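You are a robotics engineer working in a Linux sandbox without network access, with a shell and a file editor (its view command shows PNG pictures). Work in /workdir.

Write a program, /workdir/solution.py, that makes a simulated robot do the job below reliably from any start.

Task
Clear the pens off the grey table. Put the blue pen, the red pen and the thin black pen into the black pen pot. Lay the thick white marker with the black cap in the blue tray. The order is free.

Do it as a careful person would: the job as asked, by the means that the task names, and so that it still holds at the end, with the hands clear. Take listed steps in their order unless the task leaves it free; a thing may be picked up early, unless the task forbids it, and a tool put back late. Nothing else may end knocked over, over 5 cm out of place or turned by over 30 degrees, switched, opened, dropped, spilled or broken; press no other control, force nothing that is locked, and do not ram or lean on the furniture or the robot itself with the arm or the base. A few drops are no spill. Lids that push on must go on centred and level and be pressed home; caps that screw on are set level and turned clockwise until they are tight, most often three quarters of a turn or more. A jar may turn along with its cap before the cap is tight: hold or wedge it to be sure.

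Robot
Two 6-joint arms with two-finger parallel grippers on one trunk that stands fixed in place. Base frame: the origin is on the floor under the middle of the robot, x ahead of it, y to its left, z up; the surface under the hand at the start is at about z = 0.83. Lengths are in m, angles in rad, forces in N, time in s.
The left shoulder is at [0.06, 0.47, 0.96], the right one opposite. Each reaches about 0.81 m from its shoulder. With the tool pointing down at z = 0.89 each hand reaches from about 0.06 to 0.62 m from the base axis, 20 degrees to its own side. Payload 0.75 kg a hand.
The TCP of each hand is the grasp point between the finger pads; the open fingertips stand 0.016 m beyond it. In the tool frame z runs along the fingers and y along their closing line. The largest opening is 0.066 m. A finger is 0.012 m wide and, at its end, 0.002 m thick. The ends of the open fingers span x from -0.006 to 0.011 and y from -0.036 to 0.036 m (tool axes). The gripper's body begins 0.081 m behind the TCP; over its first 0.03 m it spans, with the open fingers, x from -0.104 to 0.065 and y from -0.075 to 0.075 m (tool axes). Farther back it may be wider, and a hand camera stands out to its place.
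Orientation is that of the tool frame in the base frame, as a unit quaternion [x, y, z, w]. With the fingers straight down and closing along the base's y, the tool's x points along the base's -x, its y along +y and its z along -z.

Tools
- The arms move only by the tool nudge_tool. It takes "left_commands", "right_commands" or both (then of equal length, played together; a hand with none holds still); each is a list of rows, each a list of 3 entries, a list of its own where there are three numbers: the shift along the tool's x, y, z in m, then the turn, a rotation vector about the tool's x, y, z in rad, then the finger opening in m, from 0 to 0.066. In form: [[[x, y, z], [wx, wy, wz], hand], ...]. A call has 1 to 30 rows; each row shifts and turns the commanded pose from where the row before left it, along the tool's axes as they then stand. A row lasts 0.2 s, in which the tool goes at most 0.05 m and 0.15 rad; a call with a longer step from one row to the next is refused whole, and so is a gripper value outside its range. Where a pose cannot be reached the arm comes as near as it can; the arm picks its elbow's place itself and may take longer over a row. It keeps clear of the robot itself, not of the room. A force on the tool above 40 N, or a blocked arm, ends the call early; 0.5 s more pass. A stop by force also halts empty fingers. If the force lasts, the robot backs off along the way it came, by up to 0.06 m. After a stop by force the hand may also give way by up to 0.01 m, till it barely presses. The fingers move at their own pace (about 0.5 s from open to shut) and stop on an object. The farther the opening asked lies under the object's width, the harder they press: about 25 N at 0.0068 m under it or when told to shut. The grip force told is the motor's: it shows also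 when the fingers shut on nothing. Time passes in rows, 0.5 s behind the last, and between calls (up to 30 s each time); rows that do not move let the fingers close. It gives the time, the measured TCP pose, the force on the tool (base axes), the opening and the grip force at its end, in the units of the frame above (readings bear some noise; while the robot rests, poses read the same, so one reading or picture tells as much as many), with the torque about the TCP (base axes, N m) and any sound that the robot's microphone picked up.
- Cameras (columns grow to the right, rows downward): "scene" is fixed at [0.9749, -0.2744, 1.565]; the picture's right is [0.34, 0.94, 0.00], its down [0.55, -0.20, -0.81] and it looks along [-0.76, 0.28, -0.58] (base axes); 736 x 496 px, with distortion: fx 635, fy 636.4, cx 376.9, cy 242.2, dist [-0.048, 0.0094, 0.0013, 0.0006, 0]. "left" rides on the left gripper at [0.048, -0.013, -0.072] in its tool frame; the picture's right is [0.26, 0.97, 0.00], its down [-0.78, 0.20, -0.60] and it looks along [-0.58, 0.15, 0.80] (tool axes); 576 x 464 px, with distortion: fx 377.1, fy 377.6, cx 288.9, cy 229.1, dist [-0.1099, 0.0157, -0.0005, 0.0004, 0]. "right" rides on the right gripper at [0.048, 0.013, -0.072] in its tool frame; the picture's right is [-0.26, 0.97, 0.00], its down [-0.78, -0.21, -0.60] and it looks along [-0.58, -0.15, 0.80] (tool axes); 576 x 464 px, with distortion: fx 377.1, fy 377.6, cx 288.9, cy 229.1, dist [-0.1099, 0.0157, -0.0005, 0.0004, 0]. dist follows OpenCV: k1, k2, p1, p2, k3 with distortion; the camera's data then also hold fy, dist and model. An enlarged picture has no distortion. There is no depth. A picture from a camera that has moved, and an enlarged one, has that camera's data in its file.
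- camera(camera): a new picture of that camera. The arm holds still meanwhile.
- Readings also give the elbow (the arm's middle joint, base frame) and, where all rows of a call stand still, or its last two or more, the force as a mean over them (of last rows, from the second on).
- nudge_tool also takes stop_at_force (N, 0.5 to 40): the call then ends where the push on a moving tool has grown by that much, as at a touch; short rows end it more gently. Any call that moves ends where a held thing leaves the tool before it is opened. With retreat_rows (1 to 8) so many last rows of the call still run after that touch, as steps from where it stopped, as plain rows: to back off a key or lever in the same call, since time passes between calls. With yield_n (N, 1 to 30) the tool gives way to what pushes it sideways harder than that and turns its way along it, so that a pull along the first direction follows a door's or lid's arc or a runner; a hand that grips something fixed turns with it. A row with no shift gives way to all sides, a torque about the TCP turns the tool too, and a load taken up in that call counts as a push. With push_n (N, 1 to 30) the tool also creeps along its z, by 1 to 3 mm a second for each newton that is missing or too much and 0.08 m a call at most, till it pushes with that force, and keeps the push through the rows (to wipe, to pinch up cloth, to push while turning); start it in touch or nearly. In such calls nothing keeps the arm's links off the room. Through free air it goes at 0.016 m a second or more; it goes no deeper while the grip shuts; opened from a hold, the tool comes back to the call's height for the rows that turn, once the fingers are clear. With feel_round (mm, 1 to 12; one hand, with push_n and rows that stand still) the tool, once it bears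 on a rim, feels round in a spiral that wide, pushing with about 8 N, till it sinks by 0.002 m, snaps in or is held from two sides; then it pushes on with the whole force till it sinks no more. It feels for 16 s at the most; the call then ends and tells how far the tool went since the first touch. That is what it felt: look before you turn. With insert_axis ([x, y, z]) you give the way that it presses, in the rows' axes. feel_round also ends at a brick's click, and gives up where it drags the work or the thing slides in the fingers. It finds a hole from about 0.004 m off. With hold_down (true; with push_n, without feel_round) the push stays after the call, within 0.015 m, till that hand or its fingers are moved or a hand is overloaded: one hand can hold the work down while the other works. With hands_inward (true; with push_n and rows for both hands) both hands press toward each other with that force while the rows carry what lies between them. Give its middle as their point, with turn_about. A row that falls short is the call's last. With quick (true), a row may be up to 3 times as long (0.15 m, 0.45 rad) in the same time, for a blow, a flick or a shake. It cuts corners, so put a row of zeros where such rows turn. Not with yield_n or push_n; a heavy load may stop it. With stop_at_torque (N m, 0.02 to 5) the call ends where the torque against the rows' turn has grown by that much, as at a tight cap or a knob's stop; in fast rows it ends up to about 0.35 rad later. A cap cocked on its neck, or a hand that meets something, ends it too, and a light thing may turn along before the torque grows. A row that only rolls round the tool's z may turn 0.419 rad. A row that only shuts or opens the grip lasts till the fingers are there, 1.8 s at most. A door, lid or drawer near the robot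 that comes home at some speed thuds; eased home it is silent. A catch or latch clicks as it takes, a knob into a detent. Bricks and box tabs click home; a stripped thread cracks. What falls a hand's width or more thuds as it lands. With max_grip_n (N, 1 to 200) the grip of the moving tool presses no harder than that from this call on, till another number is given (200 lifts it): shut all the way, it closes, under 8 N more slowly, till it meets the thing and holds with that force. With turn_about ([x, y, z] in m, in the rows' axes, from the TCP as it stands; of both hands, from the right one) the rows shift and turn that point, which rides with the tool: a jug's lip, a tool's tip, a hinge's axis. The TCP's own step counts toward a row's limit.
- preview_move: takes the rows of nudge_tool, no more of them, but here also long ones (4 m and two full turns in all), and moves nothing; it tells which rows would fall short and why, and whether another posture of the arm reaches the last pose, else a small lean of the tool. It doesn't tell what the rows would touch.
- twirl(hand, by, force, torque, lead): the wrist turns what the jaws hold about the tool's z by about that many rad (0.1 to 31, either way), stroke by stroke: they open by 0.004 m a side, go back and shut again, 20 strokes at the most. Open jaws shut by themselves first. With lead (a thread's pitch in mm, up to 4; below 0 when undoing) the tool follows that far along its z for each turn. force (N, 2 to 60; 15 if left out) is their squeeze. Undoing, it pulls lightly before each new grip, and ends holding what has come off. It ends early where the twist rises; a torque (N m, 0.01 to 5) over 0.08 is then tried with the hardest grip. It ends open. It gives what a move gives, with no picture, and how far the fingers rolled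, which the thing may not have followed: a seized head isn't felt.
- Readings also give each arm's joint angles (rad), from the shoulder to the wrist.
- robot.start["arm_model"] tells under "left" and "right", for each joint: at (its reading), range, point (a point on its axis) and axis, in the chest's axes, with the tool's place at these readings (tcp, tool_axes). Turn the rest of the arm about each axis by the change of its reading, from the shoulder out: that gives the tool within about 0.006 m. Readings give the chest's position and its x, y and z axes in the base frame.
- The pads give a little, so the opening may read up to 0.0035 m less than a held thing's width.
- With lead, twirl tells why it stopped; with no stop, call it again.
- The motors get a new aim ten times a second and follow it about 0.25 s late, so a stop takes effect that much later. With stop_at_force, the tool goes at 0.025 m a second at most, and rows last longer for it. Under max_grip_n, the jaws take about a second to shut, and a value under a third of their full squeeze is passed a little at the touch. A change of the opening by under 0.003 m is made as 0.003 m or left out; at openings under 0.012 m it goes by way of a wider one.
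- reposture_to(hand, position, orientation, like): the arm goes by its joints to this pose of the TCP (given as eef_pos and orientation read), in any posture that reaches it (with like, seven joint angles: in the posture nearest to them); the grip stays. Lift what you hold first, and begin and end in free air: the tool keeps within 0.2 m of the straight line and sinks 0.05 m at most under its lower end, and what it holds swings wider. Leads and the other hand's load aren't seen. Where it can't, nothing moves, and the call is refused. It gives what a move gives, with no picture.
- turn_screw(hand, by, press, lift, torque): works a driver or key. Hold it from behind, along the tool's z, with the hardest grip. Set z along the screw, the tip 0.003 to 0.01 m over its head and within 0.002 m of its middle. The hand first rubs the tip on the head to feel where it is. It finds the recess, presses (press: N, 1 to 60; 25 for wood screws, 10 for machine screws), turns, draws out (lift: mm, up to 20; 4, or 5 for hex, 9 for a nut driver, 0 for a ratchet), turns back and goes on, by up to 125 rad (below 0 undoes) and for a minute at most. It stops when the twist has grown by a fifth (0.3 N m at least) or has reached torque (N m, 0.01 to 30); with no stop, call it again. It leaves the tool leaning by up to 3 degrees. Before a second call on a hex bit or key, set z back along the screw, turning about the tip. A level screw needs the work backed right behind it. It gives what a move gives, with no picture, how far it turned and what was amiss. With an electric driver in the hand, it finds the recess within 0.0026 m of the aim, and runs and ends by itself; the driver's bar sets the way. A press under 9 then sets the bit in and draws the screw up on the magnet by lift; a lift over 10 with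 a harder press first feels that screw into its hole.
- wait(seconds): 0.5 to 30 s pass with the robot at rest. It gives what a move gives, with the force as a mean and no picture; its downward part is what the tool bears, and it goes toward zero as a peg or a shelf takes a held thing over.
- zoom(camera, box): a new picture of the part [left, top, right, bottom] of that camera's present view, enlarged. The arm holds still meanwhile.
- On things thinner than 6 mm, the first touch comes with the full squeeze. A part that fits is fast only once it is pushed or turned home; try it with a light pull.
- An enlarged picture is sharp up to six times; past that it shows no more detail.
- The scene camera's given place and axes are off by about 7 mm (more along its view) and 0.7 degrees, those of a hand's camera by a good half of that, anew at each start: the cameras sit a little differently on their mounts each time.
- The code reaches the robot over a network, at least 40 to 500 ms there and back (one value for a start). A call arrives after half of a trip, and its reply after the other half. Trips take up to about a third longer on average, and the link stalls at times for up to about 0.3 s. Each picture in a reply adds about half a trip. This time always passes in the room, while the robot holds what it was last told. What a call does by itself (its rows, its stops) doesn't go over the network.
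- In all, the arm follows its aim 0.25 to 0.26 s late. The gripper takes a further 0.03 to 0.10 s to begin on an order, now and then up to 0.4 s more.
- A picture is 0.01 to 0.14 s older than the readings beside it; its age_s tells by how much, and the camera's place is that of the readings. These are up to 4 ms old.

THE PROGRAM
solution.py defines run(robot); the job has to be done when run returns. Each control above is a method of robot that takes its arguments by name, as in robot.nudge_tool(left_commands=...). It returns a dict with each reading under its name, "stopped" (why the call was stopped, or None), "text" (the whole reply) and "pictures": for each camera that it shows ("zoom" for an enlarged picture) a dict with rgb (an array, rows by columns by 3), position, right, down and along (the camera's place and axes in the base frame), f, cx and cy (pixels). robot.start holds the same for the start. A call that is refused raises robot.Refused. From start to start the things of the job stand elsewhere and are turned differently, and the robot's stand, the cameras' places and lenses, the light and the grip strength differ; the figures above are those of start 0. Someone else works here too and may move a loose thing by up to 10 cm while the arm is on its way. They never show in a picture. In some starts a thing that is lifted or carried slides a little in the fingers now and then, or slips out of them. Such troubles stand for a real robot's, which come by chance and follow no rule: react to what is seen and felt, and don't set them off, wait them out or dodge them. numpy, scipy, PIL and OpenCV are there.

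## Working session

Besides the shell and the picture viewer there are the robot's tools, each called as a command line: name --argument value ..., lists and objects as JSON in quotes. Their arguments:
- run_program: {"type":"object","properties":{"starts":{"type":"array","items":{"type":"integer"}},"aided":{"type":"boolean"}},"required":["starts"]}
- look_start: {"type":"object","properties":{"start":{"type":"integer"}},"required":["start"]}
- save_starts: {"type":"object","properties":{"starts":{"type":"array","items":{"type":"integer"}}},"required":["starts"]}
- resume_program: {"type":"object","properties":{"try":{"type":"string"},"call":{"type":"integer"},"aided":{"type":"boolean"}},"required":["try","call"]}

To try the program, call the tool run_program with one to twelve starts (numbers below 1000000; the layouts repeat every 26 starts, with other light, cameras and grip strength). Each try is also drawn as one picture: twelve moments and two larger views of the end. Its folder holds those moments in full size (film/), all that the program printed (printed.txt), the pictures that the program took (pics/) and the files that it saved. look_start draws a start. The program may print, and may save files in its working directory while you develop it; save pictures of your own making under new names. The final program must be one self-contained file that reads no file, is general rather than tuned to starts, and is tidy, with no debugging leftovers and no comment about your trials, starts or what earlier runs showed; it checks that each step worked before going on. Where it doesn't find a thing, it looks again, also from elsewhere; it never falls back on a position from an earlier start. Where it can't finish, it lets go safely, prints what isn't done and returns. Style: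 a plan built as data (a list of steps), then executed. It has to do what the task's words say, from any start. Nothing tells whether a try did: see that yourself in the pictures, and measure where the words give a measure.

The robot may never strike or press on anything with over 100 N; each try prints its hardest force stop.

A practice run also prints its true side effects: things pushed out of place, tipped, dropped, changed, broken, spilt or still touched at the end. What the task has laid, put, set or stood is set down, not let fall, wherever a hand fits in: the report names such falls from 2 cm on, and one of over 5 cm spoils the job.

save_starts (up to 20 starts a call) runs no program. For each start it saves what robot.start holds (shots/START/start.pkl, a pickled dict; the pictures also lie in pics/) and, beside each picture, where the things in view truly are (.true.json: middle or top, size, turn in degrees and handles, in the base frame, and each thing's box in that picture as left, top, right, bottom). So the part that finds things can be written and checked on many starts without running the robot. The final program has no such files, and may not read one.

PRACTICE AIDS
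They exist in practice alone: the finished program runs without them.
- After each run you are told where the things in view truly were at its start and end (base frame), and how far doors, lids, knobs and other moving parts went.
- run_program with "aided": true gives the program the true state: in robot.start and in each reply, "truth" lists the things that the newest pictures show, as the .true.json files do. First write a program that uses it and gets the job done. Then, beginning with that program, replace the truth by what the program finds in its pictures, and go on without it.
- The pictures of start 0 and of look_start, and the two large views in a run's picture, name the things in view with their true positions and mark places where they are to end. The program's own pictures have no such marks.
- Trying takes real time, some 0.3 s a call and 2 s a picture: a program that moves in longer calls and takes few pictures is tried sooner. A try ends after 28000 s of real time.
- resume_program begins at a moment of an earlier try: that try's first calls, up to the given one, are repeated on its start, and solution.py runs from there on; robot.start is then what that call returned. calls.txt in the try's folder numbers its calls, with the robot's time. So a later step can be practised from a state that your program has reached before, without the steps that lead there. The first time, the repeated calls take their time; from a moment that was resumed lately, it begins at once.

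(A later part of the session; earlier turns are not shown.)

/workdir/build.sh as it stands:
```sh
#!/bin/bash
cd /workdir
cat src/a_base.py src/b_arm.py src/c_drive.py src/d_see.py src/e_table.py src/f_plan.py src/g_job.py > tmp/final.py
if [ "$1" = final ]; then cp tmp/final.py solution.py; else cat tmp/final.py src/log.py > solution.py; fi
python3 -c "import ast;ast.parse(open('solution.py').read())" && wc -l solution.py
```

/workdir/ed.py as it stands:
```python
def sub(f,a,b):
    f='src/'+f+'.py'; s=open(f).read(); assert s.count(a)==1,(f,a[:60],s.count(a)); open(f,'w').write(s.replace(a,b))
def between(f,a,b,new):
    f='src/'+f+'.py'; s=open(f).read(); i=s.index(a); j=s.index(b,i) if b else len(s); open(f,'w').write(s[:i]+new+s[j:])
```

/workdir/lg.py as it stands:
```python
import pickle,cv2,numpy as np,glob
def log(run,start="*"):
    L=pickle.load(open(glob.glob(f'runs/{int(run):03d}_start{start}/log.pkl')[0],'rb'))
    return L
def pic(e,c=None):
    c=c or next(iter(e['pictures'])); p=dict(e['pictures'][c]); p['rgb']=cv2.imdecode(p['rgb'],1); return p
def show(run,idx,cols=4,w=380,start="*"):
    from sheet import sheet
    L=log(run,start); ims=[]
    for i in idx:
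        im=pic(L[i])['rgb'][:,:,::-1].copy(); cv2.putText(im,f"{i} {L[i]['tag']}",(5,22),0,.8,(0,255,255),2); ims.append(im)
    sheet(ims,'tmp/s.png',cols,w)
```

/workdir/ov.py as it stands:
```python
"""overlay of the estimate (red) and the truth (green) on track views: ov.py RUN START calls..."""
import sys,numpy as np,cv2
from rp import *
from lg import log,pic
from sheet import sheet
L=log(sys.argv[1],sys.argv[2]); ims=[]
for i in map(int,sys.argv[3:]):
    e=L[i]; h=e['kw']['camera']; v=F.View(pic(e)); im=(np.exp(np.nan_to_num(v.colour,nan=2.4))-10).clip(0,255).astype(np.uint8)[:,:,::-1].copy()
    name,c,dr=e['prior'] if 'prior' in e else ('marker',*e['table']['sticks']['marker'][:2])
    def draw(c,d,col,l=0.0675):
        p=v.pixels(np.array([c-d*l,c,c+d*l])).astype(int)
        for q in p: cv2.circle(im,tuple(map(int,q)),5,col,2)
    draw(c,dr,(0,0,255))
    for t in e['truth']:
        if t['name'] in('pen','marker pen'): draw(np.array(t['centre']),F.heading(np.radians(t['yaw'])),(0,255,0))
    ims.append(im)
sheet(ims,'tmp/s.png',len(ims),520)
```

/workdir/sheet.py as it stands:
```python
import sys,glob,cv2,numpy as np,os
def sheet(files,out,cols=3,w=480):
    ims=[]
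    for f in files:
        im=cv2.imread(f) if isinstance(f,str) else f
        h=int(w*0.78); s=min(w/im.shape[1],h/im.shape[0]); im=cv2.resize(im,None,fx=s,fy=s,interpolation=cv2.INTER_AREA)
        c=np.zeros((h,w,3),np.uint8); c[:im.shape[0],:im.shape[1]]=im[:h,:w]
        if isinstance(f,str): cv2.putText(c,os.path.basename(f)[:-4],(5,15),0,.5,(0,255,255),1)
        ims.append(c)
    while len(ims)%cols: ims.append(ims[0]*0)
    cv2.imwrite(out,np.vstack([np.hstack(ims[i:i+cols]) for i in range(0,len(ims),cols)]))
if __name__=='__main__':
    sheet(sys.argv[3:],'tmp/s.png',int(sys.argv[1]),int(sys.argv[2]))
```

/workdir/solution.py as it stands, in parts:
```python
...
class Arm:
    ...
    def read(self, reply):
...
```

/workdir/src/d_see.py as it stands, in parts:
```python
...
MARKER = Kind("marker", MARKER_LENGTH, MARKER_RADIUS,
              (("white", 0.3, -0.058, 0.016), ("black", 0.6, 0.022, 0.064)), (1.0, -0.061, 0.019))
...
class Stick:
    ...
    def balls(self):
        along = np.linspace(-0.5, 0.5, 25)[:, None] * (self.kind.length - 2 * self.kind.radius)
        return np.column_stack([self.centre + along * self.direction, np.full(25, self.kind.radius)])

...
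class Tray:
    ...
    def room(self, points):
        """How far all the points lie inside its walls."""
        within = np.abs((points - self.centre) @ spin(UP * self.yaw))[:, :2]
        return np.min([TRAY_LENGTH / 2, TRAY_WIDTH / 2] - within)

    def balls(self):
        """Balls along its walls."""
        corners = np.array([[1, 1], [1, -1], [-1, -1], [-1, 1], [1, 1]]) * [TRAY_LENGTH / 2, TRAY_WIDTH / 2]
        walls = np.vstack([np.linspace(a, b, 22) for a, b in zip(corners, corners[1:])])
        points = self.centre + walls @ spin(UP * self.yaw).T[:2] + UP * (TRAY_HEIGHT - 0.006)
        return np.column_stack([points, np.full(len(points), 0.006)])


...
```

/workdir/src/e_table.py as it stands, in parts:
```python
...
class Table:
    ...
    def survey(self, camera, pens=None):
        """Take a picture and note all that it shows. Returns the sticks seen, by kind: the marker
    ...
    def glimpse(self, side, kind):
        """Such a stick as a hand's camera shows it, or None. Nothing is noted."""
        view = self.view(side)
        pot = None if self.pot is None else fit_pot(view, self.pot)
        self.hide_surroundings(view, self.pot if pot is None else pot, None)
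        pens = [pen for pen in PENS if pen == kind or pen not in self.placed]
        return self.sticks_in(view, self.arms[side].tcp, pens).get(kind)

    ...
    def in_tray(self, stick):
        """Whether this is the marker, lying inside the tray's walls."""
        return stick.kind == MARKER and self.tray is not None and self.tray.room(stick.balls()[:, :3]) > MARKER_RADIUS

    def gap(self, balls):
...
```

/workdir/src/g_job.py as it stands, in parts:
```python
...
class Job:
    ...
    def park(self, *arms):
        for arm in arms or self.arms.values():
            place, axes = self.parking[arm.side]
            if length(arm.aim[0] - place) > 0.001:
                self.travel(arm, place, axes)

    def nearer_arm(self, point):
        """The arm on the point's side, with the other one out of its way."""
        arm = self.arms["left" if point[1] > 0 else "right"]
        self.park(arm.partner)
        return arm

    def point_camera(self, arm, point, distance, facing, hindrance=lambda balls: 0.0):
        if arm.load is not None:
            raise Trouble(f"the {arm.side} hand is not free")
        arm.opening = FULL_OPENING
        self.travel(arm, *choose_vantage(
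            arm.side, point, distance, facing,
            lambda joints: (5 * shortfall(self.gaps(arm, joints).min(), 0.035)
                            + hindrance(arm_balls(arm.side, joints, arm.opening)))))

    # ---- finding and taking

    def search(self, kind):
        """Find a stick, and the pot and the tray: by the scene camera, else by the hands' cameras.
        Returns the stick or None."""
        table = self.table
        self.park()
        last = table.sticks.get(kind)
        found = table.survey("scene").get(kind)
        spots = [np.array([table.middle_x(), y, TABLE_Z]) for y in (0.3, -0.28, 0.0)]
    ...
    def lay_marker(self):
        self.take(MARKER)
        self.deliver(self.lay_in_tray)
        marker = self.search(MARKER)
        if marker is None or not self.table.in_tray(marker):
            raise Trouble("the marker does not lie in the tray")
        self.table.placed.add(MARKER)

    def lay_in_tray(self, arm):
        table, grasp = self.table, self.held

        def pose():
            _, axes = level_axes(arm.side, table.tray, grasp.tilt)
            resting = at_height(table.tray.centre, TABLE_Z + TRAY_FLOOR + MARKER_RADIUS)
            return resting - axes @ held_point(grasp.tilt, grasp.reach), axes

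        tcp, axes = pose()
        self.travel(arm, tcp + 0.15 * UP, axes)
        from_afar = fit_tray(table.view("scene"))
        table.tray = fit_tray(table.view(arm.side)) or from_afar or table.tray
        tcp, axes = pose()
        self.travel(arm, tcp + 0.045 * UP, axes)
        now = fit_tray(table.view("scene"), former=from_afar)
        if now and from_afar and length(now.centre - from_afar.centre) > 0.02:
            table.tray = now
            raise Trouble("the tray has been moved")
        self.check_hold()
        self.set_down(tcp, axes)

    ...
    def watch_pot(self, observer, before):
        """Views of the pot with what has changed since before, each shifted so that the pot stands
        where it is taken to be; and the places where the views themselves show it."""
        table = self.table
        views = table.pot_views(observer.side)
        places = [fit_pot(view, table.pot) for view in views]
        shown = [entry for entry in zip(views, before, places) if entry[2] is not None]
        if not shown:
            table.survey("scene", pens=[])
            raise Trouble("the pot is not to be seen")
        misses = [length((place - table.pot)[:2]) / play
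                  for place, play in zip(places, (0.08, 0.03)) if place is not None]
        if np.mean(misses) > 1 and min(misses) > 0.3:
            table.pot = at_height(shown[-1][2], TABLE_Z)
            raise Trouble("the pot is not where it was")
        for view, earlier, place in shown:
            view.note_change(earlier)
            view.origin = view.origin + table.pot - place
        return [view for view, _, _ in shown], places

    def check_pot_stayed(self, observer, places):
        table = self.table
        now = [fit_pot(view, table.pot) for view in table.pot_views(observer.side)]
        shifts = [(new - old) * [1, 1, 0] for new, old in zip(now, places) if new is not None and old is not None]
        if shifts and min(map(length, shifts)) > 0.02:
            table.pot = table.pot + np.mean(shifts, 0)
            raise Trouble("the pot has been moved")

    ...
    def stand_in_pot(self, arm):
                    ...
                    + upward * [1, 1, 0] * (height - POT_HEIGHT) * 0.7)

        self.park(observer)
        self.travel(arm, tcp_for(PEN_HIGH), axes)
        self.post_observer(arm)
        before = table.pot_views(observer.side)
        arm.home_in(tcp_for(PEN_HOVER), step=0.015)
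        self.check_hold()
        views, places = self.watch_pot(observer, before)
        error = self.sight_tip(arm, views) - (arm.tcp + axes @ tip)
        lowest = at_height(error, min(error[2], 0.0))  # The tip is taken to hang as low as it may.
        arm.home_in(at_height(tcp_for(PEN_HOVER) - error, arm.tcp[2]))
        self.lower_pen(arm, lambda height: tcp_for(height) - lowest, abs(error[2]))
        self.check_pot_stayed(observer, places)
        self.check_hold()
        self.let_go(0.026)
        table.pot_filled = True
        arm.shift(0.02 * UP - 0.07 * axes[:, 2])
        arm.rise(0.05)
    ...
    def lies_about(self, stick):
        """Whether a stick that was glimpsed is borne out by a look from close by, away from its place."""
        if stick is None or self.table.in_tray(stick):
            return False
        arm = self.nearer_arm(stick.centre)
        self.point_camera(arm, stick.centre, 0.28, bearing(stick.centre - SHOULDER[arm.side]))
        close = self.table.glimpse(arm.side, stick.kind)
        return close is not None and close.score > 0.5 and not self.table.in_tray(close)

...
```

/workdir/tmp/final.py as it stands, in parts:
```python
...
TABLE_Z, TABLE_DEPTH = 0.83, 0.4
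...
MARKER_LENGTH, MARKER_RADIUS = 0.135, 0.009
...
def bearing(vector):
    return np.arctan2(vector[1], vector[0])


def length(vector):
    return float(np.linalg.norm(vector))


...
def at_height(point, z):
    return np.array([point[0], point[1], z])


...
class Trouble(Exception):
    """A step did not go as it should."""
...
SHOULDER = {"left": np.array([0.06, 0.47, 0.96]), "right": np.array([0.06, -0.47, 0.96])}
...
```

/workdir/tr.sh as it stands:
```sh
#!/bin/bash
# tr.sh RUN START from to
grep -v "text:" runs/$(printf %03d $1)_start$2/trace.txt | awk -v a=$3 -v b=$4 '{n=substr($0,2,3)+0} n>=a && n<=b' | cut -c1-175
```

```bash
cd /workdir && ./tr.sh 24 147 257 320 | grep -vE "calibrate"; python3 ov.py 24 147 202 204
```

```text
[257 370.4] set_fingers 26 -> 26.1 F [1.8, 5.1, 2.0]
[263 380.2] watch_pot [12, -22] [3, -2]
[263 380.2] leaning_pen_score 1.00
[263 380.2] leaning_pen_score 0.84
[264 380.2] lies_about None False
[266 387.4] survey scene |  | pot [411, 26, 827] tray [346, -396] edge 203
[267 387.4] survey scene |  | pot [411, 26, 827] tray [343, -395] edge 203
[269 399.8] survey right | mark [346, -397, 836] 95 0.82 | pot [411, 26, 827] tray [349, -396] edge 206
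[269 399.8] choose_grasp right az 95 tilt 15 roll 0 reach 0 open 48
[272 410.3] survey right | mark [344, -400, 837] 95 0.87 | pot [411, 24, 827] tray [346, -407] edge 206
[272 410.3] choose_grasp right az 95 tilt 15 roll 0 reach 0 open 48
[275 414.4] track mark [340, -394, 836] 95 0.70 moved [-4, 5, -1] reach 15 aside 7 below 34
[280 419.0] feel_down dz 0.8 lag 5.9 F [2.9, -0.6, 14.1]
[286 423.0] track mark [337, -393, 838] 96 0.71 moved [-3, 2, 1] reach 0 aside -6 below 2
[287 424.6] set_fingers 0 -> 15.4 F [-2.3, -0.8, -3.5]
[300 436.1] feel_down dz -1.3 lag 7.6 F [-1.6, -1.1, 19.5]
[303 438.6] let_go at [339, -395, 853] [-0.8, 1.1, -2.6] pot [411, 24, 827]
[304 439.6] set_fingers 30 -> 29.6 F [-2.7, -0.3, -3.7]
[308 445.5] survey scene |  | pot [411, 24, 827] tray [341, -397] edge 203
[310 451.7] survey left | mark [354, -433, 849] 97 0.64 | pot [419, 16, 831] tray [341, -397] edge 203
[312 457.6] survey scene |  | pot [411, 24, 827] tray [341, -397] edge 203
[312 457.6] >>> Done.
[312 457.6] endTraceback (most recent call last):
  File "/workdir/ov.py", line 9, in <module>
    name,c,dr=e['prior'] if 'prior' in e else ('marker',*e['table']['sticks']['marker'][:2])
                                                         ~~~~~~~~~~~~~~~~~~~~^^^^^^^^^^
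KeyError: 'marker'
```

View /workdir/tmp/s.png

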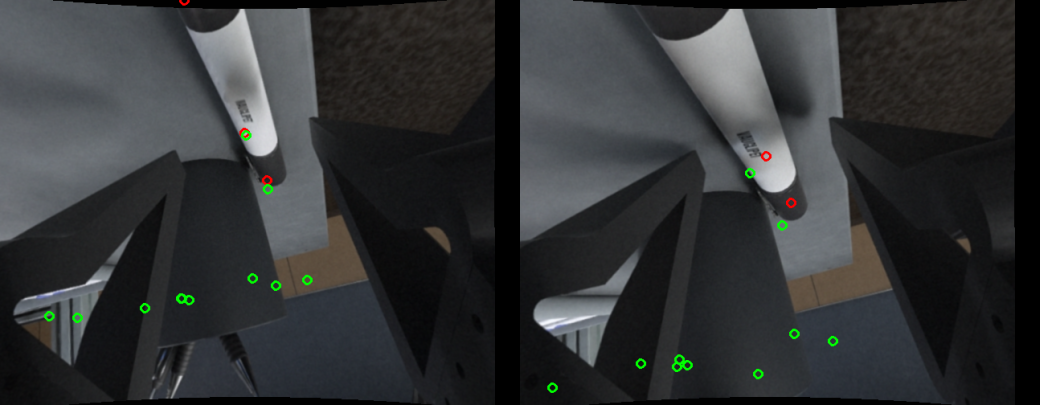

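```bash
cd /workdir && rm -rf tmp/src_v4 && cp -r src tmp/src_v4 && cat src/a_base.py src/b_arm.py src/c_drive.py src/f_plan.py
```

```text
"""Put the three pens into the pen pot and lay the marker in the blue tray.

Things are found by fitting their known shapes to the pictures: first in the scene camera's, then
from close by in a hand camera's. Heights are settled by touch. A pen is taken near one end with
slanted fingers, turned upright and stood in the pot while the other hand's camera watches.
"""
from dataclasses import dataclass
from itertools import product
from typing import Callable

import cv2
import numpy as np
from scipy.spatial.transform import Rotation

# ---------------------------------------------------------------- dimensions (m) and small helpers

TABLE_Z, TABLE_DEPTH = 0.83, 0.4
POT_RADIUS, POT_HEIGHT, POT_FLOOR = 0.039, 0.095, 0.003
TRAY_LENGTH, TRAY_WIDTH, TRAY_HEIGHT, TRAY_FLOOR = 0.215, 0.17, 0.022, 0.002
PEN_LENGTH, PEN_RADIUS = 0.142, 0.005
MARKER_LENGTH, MARKER_RADIUS = 0.135, 0.009
FULL_OPENING = 0.066
UP = np.array([0.0, 0.0, 1.0])
DEGREE = np.pi / 180


def spin(vector):
    return cv2.Rodrigues(np.asarray(vector, float))[0]


def spin_of(matrix):
    return Rotation.from_matrix(matrix).as_rotvec()


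def heading(angles):
    """The level unit vector of each angle."""
    return np.stack([np.cos(angles), np.sin(angles), np.zeros_like(angles)], -1)


def circle(count):
    return heading(np.arange(count) * 2 * np.pi / count)


def bearing(vector):
    return np.arctan2(vector[1], vector[0])


def length(vector):
    return float(np.linalg.norm(vector))


def unit(vectors):
    return vectors / np.linalg.norm(vectors, axis=-1, keepdims=True)


def at_height(point, z):
    return np.array([point[0], point[1], z])


def shortfall(value, wanted):
    """A cost that is 0 from the wanted value up and 1 at nothing."""
    return max(0.0, 1 - value / wanted) ** 2


class Trouble(Exception):
    """A step did not go as it should."""


# ---------------------------------------------------------------- arm geometry

SHOULDER = {"left": np.array([0.06, 0.47, 0.96]), "right": np.array([0.06, -0.47, 0.96])}
UPPER_ARM, FOREARM, HAND = np.array([0.06, 0.0, 0.3]), 0.3, 0.2
LONGEST_REACH = 0.596
WRIST_TO_TOOL = np.array([[0.0, 0.0, 1.0], [0.0, 1.0, 0.0], [-1.0, 0.0, 0.0]])
# Waist, shoulder, elbow, forearm roll, wrist bend and hand roll. The wrist stays bent to
# one side, so that no path between two postures crosses its singularity.
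JOINT_LOW = np.array([-2.0, -1.7, 0.55, -2.6, 0.3, -2.92])
JOINT_HIGH = np.array([2.0, 1.17, 2.95, 2.6, 2.1, 2.92])
# Balls (x, y, z, radius) in the tool frame; a finger's y counts from its pad.
FINGER_BALLS = np.array([[0.002, 0.001, 0.009, 0.007], [0.002, 0.008, -0.015, 0.014],
                         [0.0, 0.018, -0.048, 0.024], [0.0, 0.018, -0.075, 0.025]])
BODY_BALLS = np.array([[0.0, -0.055, -0.1, 0.025], [0.0, 0.0, -0.1, 0.03], [0.0, 0.055, -0.1, 0.025],
                       [0.048, 0.0, -0.088, 0.024], [-0.045, 0.0, -0.108, 0.03],
                       [-0.08, 0.0, -0.108, 0.032], [0.0, 0.0, -0.15, 0.04], [0.0, 0.0, -0.2, 0.045]])


def tool_axes(azimuth, tilt):
    """The tool with its camera facing the azimuth and its fingers tilted from down toward it."""
    return spin(UP * azimuth) @ spin([0, -tilt, 0]) @ np.diag([-1.0, 1.0, -1.0])


def forward(side, joints):
    """TCP, tool axes and elbow of a posture."""
    waist, shoulder, elbow, roll, bend, twist = joints
    plane = spin(UP * waist)
    elbow_at = SHOULDER[side] + plane @ spin([0, shoulder, 0]) @ UPPER_ARM
    forearm = plane @ spin([0, shoulder + elbow - np.pi / 2, 0])
    axes = forearm @ spin([roll, 0, 0]) @ spin([0, bend, 0]) @ spin([twist, 0, 0]) @ WRIST_TO_TOOL
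    return elbow_at + FOREARM * forearm[:, 0] + HAND * axes[:, 2], axes, elbow_at


def inverse(side, tcp, axes, slack=0.0):
    """The posture for a pose, or None if it lies beyond the limits."""
    wrist = tcp - HAND * axes[:, 2] - SHOULDER[side]
    span, upper = length(wrist), length(UPPER_ARM)
    if not 0.12 < span <= LONGEST_REACH + min(slack, 0.009):
        return None
    rise = np.arcsin(wrist[2] / span)
    at_shoulder = np.arccos((upper ** 2 + span ** 2 - FOREARM ** 2) / (2 * upper * span))
    at_wrist = np.arccos((FOREARM ** 2 + span ** 2 - upper ** 2) / (2 * FOREARM * span))
    shoulder = np.arctan2(UPPER_ARM[2], UPPER_ARM[0]) - rise - at_shoulder
    pitch = at_wrist - rise
    rest = (spin(UP * bearing(wrist)) @ spin([0, pitch, 0])).T @ axes @ WRIST_TO_TOOL.T
    joints = np.array([bearing(wrist), shoulder, pitch - shoulder + np.pi / 2,
                       np.arctan2(rest[1, 0], -rest[2, 0]), np.arccos(np.clip(rest[0, 0], -1, 1)),
                       np.arctan2(rest[0, 1], rest[0, 2])])
    inside = (joints >= JOINT_LOW - slack) & (joints <= JOINT_HIGH + slack)
    return joints if inside.all() else None


def strain(side, tcp, axes):
    """How near a pose is to the arm's limits: 0 at ease, infinite out of reach."""
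    joints = inverse(side, tcp, axes)
    if joints is None:
        return np.inf
    spare = np.minimum(joints - JOINT_LOW, JOINT_HIGH - joints)[3:]
    reach = LONGEST_REACH - length(tcp - HAND * axes[:, 2] - SHOULDER[side])
    return sum(shortfall(angle, 0.35) for angle in spare) + shortfall(reach, 0.05) + 2 * shortfall(reach, 0.018)


def hand_balls(tcp, axes, opening, load=None):
    """Balls that cover the hand, with those of what it holds."""
    fingers = FINGER_BALLS + [0, opening / 2, 0, 0]
    balls = np.vstack([fingers, fingers * [1, -1, 1, 1], BODY_BALLS] + ([] if load is None else [load]))
    return np.column_stack([tcp + balls[:, :3] @ axes.T, balls[:, 3]])


def arm_balls(side, joints, opening, load=None):
    """The hand's balls, followed by ten for the upper arm and the forearm."""
    tcp, axes, elbow = forward(side, joints)
    wrist = tcp - HAND * axes[:, 2]
    links = [[*(a + (b - a) * share), 0.045] for a, b in ((SHOULDER[side], elbow), (elbow, wrist))
             for share in (0.2, 0.4, 0.6, 0.8, 1.0)]
    return np.vstack([hand_balls(tcp, axes, opening, load), links])


def gap_to_cylinder(balls, centre, radius, top):
    across = np.linalg.norm(balls[:, :2] - centre[:2], axis=1) - radius
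    above = balls[:, 2] - top
    outside = np.hypot(np.maximum(across, 0), np.maximum(above, 0))
    return np.min(outside + np.minimum(np.maximum(across, above), 0) - balls[:, 3])


def gap_between(balls, others):
    apart = np.linalg.norm(balls[:, None, :3] - others[None, :, :3], axis=2)
    return np.min(apart - balls[:, None, 3] - others[None, :, 3])


# ---------------------------------------------------------------- moving an arm

class Arm:
    """One arm: its readings, the pose it was last told, and moves made of rows."""

    def __init__(self, robot, side):
        self.robot, self.side = robot, side
        self.opening = FULL_OPENING
        self.load = None  # Balls in the tool frame that cover what it holds.
        self.partner = None
        self.read(robot.start)
        self.former_push = self.push  # Before its last move.
        self.aim = (self.tcp, self.axes)

    def read(self, reply):
        self.tcp = np.array(reply[f"{self.side}_eef_pos"], float)
        self.axes = Rotation.from_quat(reply[f"{self.side}_orientation"]).as_matrix()
        self.width = reply[f"{self.side}_width"]
        self.push = reply[f"{self.side}_wrist_force"][2]  # Upward, with the joints' friction in it.
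        mirror = -1 if self.side == "left" else 1
        angles = np.delete(np.array(reply[f"{self.side}_joint angles"], float), 2)
        self.joints = angles * [mirror, 1, 1, mirror, 1, mirror]

    def balls(self):
        return arm_balls(self.side, self.joints, self.opening, self.load)

    def posture(self):
        """The joint angles of the pose it was last told."""
        joints = inverse(self.side, *self.aim, slack=0.25)
        return self.joints if joints is None else joints

    def follow(self, poses):
        """Play one row for each pose. Raises Trouble if the arm is stopped on the way."""
        for first in range(0, len(poses), 30):
            rows, (tcp, axes) = [], self.aim
            for next_tcp, next_axes in poses[first:first + 30]:
                rows.append([(axes.T @ (next_tcp - tcp)).tolist(),
                             spin_of(axes.T @ next_axes).tolist(), self.opening])
                tcp, axes = next_tcp, next_axes
            self.former_push = self.push
            reply = self.robot.nudge_tool(**{f"{self.side}_commands": rows})
            self.read(reply)
            self.partner.read(reply)
            halted = reply["stopped"] or ("out of reach" if "out of reach" in reply["text"] else None)
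            self.aim = (self.tcp, self.axes) if halted else (tcp, axes)
            if halted:
                raise Trouble(f"the {self.side} arm was halted: {halted}")

    def line(self, tcp, axes=None, step=0.025):
        """Go straight to a pose."""
        from_tcp, from_axes = self.aim
        turn = np.zeros(3) if axes is None else spin_of(from_axes.T @ axes)
        count = int(max(length(tcp - from_tcp) / step, length(turn) / (4 * step))) + 1
        self.follow([(from_tcp + (tcp - from_tcp) * share, from_axes @ spin(turn * share))
                     for share in np.arange(1, count + 1) / count])

    def shift(self, vector, step=0.025):
        self.line(self.aim[0] + vector, step=step)

    def home_in(self, tcp, step=0.025):
        """Shift by what the TCP lacks of this place, so that the sag of the soft joints is made up."""
        self.shift(tcp - self.tcp, step)

    def swing(self, postures):
        """Go through finely spaced postures in rows of a moderate length."""
        poses = [forward(self.side, joints)[:2] for joints in postures]
        kept = []
        for pose, coming in zip(poses, poses[1:]):
            tcp, axes = kept[-1] if kept else self.aim
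            if length(coming[0] - tcp) > 0.032 or length(spin_of(axes.T @ coming[1])) > 0.125:
                kept.append(pose)
        self.follow(kept + poses[-1:])

    def rise(self, height):
        """Go straight up as far as the joints allow, and the rest of the height as they can."""
        (tcp, axes), postures = self.aim, [self.posture()]
        for risen in np.arange(0.005, height + 0.005, 0.005):
            joints = inverse(self.side, tcp + risen * UP, axes, slack=0.06)
            if joints is None:
                postures += spaced([postures[-1], raised(postures[-1], height - risen)])
                break
            postures.append(joints)
        self.swing(postures)

    def feel_down(self, expected, margin=0.012):
        """Step down until the hand bears on something, within a margin of the TCP's expected height."""
        free, stalls = max(self.push, 4.0), 0
        bearing_already = self.push > max(self.former_push, 4.0) + 10
        while self.tcp[2] > expected - margin and not bearing_already:
            before = self.tcp[2]
            self.shift(-0.003 * UP)
            sunk = before - self.tcp[2]
            stalls = stalls + 1 if sunk < 0.0005 else 0
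            if stalls > 3 or sunk < 0.002 and self.push > free + 4.5:
                break
            if sunk > 0.002:
                free = max(self.push, 4.0)
        if self.tcp[2] > expected + margin:
            raise Trouble("something is in the way under the hand")

    def ease_off(self, clearance=None):
        """After a touch, draw up until the hand no longer presses, or has risen by a clearance."""
        touched = self.tcp[2]
        for _ in range(10):
            self.shift(0.003 * UP)
            if self.tcp[2] - touched > (clearance or 0.0005) or not clearance and self.push < 1.0:
                break

    def set_fingers(self, opening):
        self.opening = opening
        self.follow([self.aim])


def raised(joints, rise):
    """The posture with the wrist higher, drawn in as far as the reach demands."""
    tcp, axes, _ = forward("left", joints)
    wrist = tcp - HAND * axes[:, 2] - SHOULDER["left"]
    height, upper = min(wrist[2] + rise, 0.45), length(UPPER_ARM)
    span = min(np.hypot(length(wrist[:2]), height), LONGEST_REACH - 0.01)
    slope = np.arcsin(height / span)
    shoulder = (np.arctan2(UPPER_ARM[2], UPPER_ARM[0]) - slope
                - np.arccos((upper ** 2 + span ** 2 - FOREARM ** 2) / (2 * upper * span)))
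    pitch = np.arccos((FOREARM ** 2 + span ** 2 - upper ** 2) / (2 * FOREARM * span)) - slope
    return np.r_[joints[0], shoulder, max(pitch - shoulder + np.pi / 2, JOINT_LOW[2]), joints[3:]]


def spaced(stops, spacing=0.025):
    path = [stops[0]]
    for a, b in zip(stops, stops[1:]):
        count = int(np.abs(b - a).sum() / spacing) + 1
        path += [a + (b - a) * share for share in np.arange(1, count + 1) / count]
    return path


def joint_ways(start, goal):
    """Ways between two postures that are straight for the joints, from the lowest to the highest."""
    yield spaced([start, goal])
    for rise in (0.04, 0.08, 0.12, 0.18, 0.25):
        high_start, high_goal = raised(start, rise), raised(goal, rise)
        for stops in ([raised((start + goal) / 2, rise)], [high_start, high_goal],
                      [high_start, np.r_[high_start[:3], goal[3:]], high_goal],
                      [high_start, np.r_[high_goal[:3], start[3:]], high_goal]):
            yield spaced([start, *stops, goal])


def bowed_ways(side, start, goal, point, safe_x):
    """Ways on which a point that rides with the hand goes in a bow, upward and toward a safe x."""
    first, last = (tcp + axes @ point for tcp, axes, _ in (forward(side, start), forward(side, goal)))
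    low, high = np.min([JOINT_LOW, start, goal], 0) - 0.03, np.max([JOINT_HIGH, start, goal], 0) + 0.03
    shares = np.linspace(0, 1, int(np.abs(goal - start).sum() / 0.06 + length(last - first) / 0.01) + 8)
    for timing in (shares, shares ** 2, 1 - (1 - shares) ** 2):
        turns = [forward(side, start + (goal - start) * share)[1] for share in timing]
        for ahead, inward, lift in product((0.5, 0.0), (0.0, 1.3), (0.0, 0.06, 0.13, 0.2)):
            bend = at_height(first + (last - first) * ahead, (first[2] + last[2]) / 2 + lift)
            bend[0] += inward * (safe_x - bend[0])
            places = np.column_stack([(1 - shares) ** 2, 2 * shares * (1 - shares), shares ** 2]) @ [first, bend, last]
            way = [inverse(side, place - axes @ point, axes, slack=0.25) for place, axes in zip(places, turns)]
            if all(joints is not None and (low < joints).all() and (joints < high).all() for joints in way):
                yield spaced(way)


def route(ways, gaps, wanted=0.035):
    """The best of the ways, which come as (cost, postures) with the cheapest first. It should keep
    each of the wanted gaps, or as much of it as its ends have."""
    best, lowest = None, np.inf
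    for cost, way in ways:
        if cost >= lowest:
            break
        kept = np.array([gaps(joints) for joints in way[::6] + way[-1:]])
        at_ends, least = kept[[0, -1]].min(0) - 0.004, kept.min(0)
        cost += np.sum(((np.minimum(at_ends, wanted) - least).clip(0) / 0.0025) ** 2)
        if cost < lowest and (least >= np.minimum(at_ends, 0.005)).all():
            best, lowest = way, cost
    if best is None:
        raise Trouble("there is no clear way for the arm")
    return best

# ---------------------------------------------------------------- choosing poses

PINCH = np.array([0.005, 0.0, 0.0125])  # Where the fingertips hold a stick, in the tool frame.
CAMERA = {"left": np.array([0.048, -0.013, -0.072]), "right": np.array([0.048, 0.013, -0.072])}
SIGHT = {"left": np.array([-0.47, 0.13, 0.873]), "right": np.array([-0.47, -0.13, 0.873])}
PEN_HIGH, PEN_HOVER = 0.21, 0.145  # Heights of a held pen's tip above the table, over the pot.


@dataclass
class Grasp:
    """A way to take a stick. The fingers slant toward the azimuth, where the stick's middle lies at
    the distance reach; they may also be rolled round the stick."""
    stick: Stick
    side: str
    azimuth: float
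    tilt: float
    roll: float
    reach: float
    opening: float
    swing: float = 0.0  # How far the stick has since swung on between the fingers.
    setbacks: int = 0  # How often its delivery has had to begin again.

    def along(self):
        """The stick's direction away from the hand."""
        return self.stick.direction * np.sign(self.stick.direction @ heading(self.azimuth))

    def pose(self):
        along = self.along()
        axes = spin(along * self.roll) @ tool_axes(bearing(along), self.tilt)
        return self.stick.centre - self.reach * along - axes @ PINCH, axes

    def room_to_edge(self, table):
        """How far both open fingertips stand inside the table's front edge."""
        tcp, axes = self.pose()
        return (tcp + axes @ PINCH)[0] - abs(axes[0, 1]) * self.opening / 2 - (table.edge or 0.2)

    def slant(self):
        return self.tilt + self.swing

    def middle(self):
        """The held stick's middle in the tool frame."""
        return held_point(self.slant(), self.reach)

    def swung_down(self, tcp, axes):
        """Balls that cover the held stick if it has swung half or all of the way to hanging."""
        along = np.linspace(0, self.reach + self.stick.kind.length / 2, 8)[:, None]
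        halfway = unit(axes @ (held_point(self.slant(), 1.0) - PINCH) - UP)
        return np.column_stack([tcp + axes @ PINCH + np.vstack([along * halfway, -along * UP]), np.full(16, 0.008)])

    def load(self):
        """Balls in the tool frame that cover the held stick."""
        kind = self.stick.kind
        along = self.reach + np.linspace(-0.5, 0.5, 15) * kind.length
        return np.column_stack([held_point(self.slant(), along), np.full(15, kind.radius + 0.003)])


def held_point(tilt, distance):
    """The point of a held stick at a distance from the pinch, in the tool frame."""
    return PINCH + np.multiply.outer(distance, [-np.cos(tilt), 0.0, np.sin(tilt)])


def upright_axes(side, pot, tilt):
    """The easiest way to hold a pen over and in the pot: its cost and the tool's axes. The pen's top
    leans away from the hand if it can, so that it falls clear of the fingers."""
    options = []
    for turn, lean in product((-75, -60, -45, -30, -15, 15, 30, 45, 60, 75), (8, 0, -10, -20)):
        pointing = bearing(pot - SHOULDER[side]) + turn * DEGREE
        axes = tool_axes(pointing + np.pi, tilt + (lean - 90) * DEGREE)
        cost = max(strain(side, at_height(pot, z) - axes @ held_point(tilt, 0.114), axes)
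                   for z in (TABLE_Z, TABLE_Z + PEN_HIGH))
        options.append((cost + abs(lean - 8) / 20 + 0.3 * (1 - np.cos(pointing)), axes))
    return min(options, key=lambda option: option[0])


def level_axes(side, tray, tilt):
    """The easiest way to hold the marker along the tray: its cost and the tool's axes."""
    options = []
    for end, turn in product((0, np.pi), (0, 15, -15, 30, -30, 45, -45)):
        axes = tool_axes(tray.yaw + end + turn * DEGREE, tilt)
        cost = max(strain(side, tray.centre + UP * z - axes @ PINCH, axes) for z in (0.01, 0.16))
        options.append((cost + abs(turn) / 40, axes))
    return min(options, key=lambda option: option[0])


def choose_grasp(table, stick, failed, favoured=None):
    """The grasp that is easiest to reach and to deliver from, and keeps clear of the neighbours."""
    if stick.kind == MARKER:
        tilts, reaches, openings = (15, 5, 25, 35), (0.0, 0.015, -0.015), (0.048, 0.034)
    else:
        tilts, reaches, openings = (35, 25, 15), (0.043, 0.033), (0.04, 0.028, 0.02)
    neighbours = table.low_things(but=stick.kind)
    best, lowest = None, np.inf
    for side, tilt in product(SHOULDER, tilts):
        delivery, _ = (level_axes(side, table.tray, tilt * DEGREE) if stick.kind == MARKER
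                       else upright_axes(side, table.pot, tilt * DEGREE))
        for end, roll, reach, opening in product((0, np.pi), (0, 10, -10), reaches, openings):
            grasp = Grasp(stick, side, bearing(stick.direction) + end, tilt * DEGREE, roll * DEGREE, reach, opening)
            cost = (delivery + abs(tilt - tilts[0]) / 20 + abs(roll) / 10 + 50 * abs(reach - reaches[0])
                    + 30 * (openings[0] - opening))
            cost += sum(1.0 + 0.7 * (other.tilt == grasp.tilt) for other in failed
                        if other.stick.lies_like(stick, 0.03) and alike(other, grasp))
            cost += 0.6 * (favoured is not None and not alike(favoured, grasp))
            tcp, axes = grasp.pose()
            if cost < lowest:
                cost += strain(side, tcp, axes) + 0.3 * strain(side, tcp - 0.09 * axes[:, 2], axes)
            if cost < lowest:
                way = np.vstack([hand_balls(tcp - back * axes[:, 2], axes, opening) for back in (0, 0.03, 0.09)])
                swept = np.vstack([way] + [hand_balls(tcp, axes, opening * share) for share in (0.3, 0.65)])
                cost += 3 * shortfall(table.gap(way), 0.03) + 2 * shortfall(gap_between(swept, neighbours), 0.008)
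                cost += min(shortfall(grasp.room_to_edge(table) + 0.008, 0.016), 1.5)
            if cost < lowest:
                best, lowest = grasp, cost
    if best is None:
        raise Trouble(f"the {stick.kind.name} is out of reach")
    return best


def alike(grasp, other):
    return grasp.side == other.side and np.cos(grasp.azimuth - other.azimuth) > 0.7


def choose_parking(side, eye):
    """A resting pose, turned outward as far as the scene camera at the eye needs to see the table."""
    rays = unit(np.array(list(product(np.linspace(0.25, 0.55, 11), np.linspace(-0.45, 0.45, 31), [TABLE_Z]))) - eye)
    options = []
    for turn in np.array([0.1, 0.6, 1.1, 1.5]) * np.sign(SHOULDER[side][1]):
        pose = at_height(SHOULDER[side] + 0.22 * heading(turn), 1.12), tool_axes(turn, 0.0)
        balls = arm_balls(side, inverse(side, *pose), FULL_OPENING)
        aside = np.linalg.norm(np.cross((balls[:, :3] - eye)[:, None], rays), axis=2)
        options.append(((aside < balls[:, 3:] + 0.01).any(0).mean() + 0.08 * abs(turn), pose))
    return min(options, key=lambda option: option[0])[1]


def choose_vantage(side, point, distance, facing, hindrance):
    """A pose from which the hand's camera sees the point from above, facing that way if it can.
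    hindrance gives the further cost of a posture."""
    best, lowest = None, np.inf
    for turn, tilt, farther in product(sorted(range(-165, 181, 15), key=abs), (10, 0, 20, 30), (0.0, 0.06)):
        axes = tool_axes(facing + turn * DEGREE, tilt * DEGREE)
        tcp = point - axes @ (SIGHT[side] * (distance + farther) + CAMERA[side])
        cost = abs(turn) / 60 + abs(tilt - 10) / 25 + 10 * farther
        if cost < lowest:
            cost += strain(side, tcp, axes)
        if cost < lowest:
            cost += hindrance(inverse(side, tcp, axes))
        if cost < lowest:
            best, lowest = (tcp, axes), cost
    if best is None:
        raise Trouble(f"the {side} hand can't get a view")
    return best
```

```bash
cd /workdir && cat > /tmp/e.py <<'EOF'
from ed import *
between('g_job','        marker = self.search(MARKER)\n        if marker is None or not self.table.in_tray(marker):','    def lay_in_tray','''        if not self.marker_lies_in_tray():
            raise Trouble("the marker does not lie in the tray")
        self.table.placed.add(MARKER)

    def marker_lies_in_tray(self):
        """Whether the scene camera shows it there, or else a hand's camera from close by."""
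        table = self.table
        self.park()
        if table.in_tray(table.survey("scene").get(MARKER)):
            return True
        return table.in_tray(table.survey(self.look_at(table.tray.centre).side).get(MARKER))

''')
sub('g_job','''    # ---- finding and taking
''','''    def look_at(self, point):
        """Point the nearer hand's camera at a place from close by. Returns that arm."""
        arm = self.nearer_arm(point)
        self.point_camera(arm, point, 0.28, bearing(point - SHOULDER[arm.side]))
        return arm

    # ---- finding and taking
''')
sub('g_job','''        arm = self.nearer_arm(stick.centre)
        self.point_camera(arm, stick.centre, 0.28, bearing(stick.centre - SHOULDER[arm.side]))
        close = self.table.glimpse(arm.side, stick.kind)
''','''        close = self.table.glimpse(self.look_at(stick.centre).side, stick.kind)
''')
sub('e_table','''        """Whether this is the marker, lying inside the tray's walls."""
        return stick.kind == MARKER and self.tray is not None and self.tray.room(stick.balls()[:, :3]) > MARKER_RADIUS
''','''        """Whether this is the marker, lying inside the tray's walls."""
        return bool(stick and self.tray) and stick.kind == MARKER and self.tray.room(stick.balls()[:, :3]) > MARKER_RADIUS
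''')
between('g_job','        misses = [length((place - table.pot)[:2]) / play','        for view, earlier, place in shown:','')
sub('g_job','''    def check_pot_stayed(self, observer, places):
''','''    def check_pot_is_there(self, places):
        """The places are those that the hand's camera and the scene camera show; each has its own play."""
        shown = [(place, play) for place, play in zip(places, (0.08, 0.03)) if place is not None]
        misses = [length((place - self.table.pot)[:2]) / play for place, play in shown]
        if np.mean(misses) > 1 and min(misses) > 0.3:
            self.table.pot = at_height(shown[-1][0], TABLE_Z)
            raise Trouble("the pot is not where it was")

    def check_pot_stayed(self, observer, places):
''')
sub('g_job','''        views, places = self.watch_pot(observer, before)
''','''        views, places = self.watch_pot(observer, before)
        self.check_pot_is_there(places)
''')
EOF
PYTHONPATH=. python3 /tmp/e.py && ./build.sh && awk 'length>120 {print FILENAME": "FNR": "length}' src/[a-g]*.py
```

```text
1673 solution.py
src/e_table.py: 171: 122
```

```bash
cd /workdir && cat > /tmp/e.py <<'EOF'
from ed import *
sub('e_table','''        return bool(stick and self.tray) and stick.kind == MARKER and self.tray.room(stick.balls()[:, :3]) > MARKER_RADIUS
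''','''        if stick is None or stick.kind != MARKER or self.tray is None:
            return False
        return self.tray.room(stick.balls()[:, :3]) > MARKER_RADIUS
''')
EOF
PYTHONPATH=. python3 /tmp/e.py && ./build.sh && awk 'length>120 {print FILENAME": "FNR": "length}' src/[a-g]*.py; python3 -c "import ast;ast.parse(open('solution.py').read())"; df -h . | tail -1
```

```text
1675 solution.py
/dev/vda        252G   10G   72G  13% /
```

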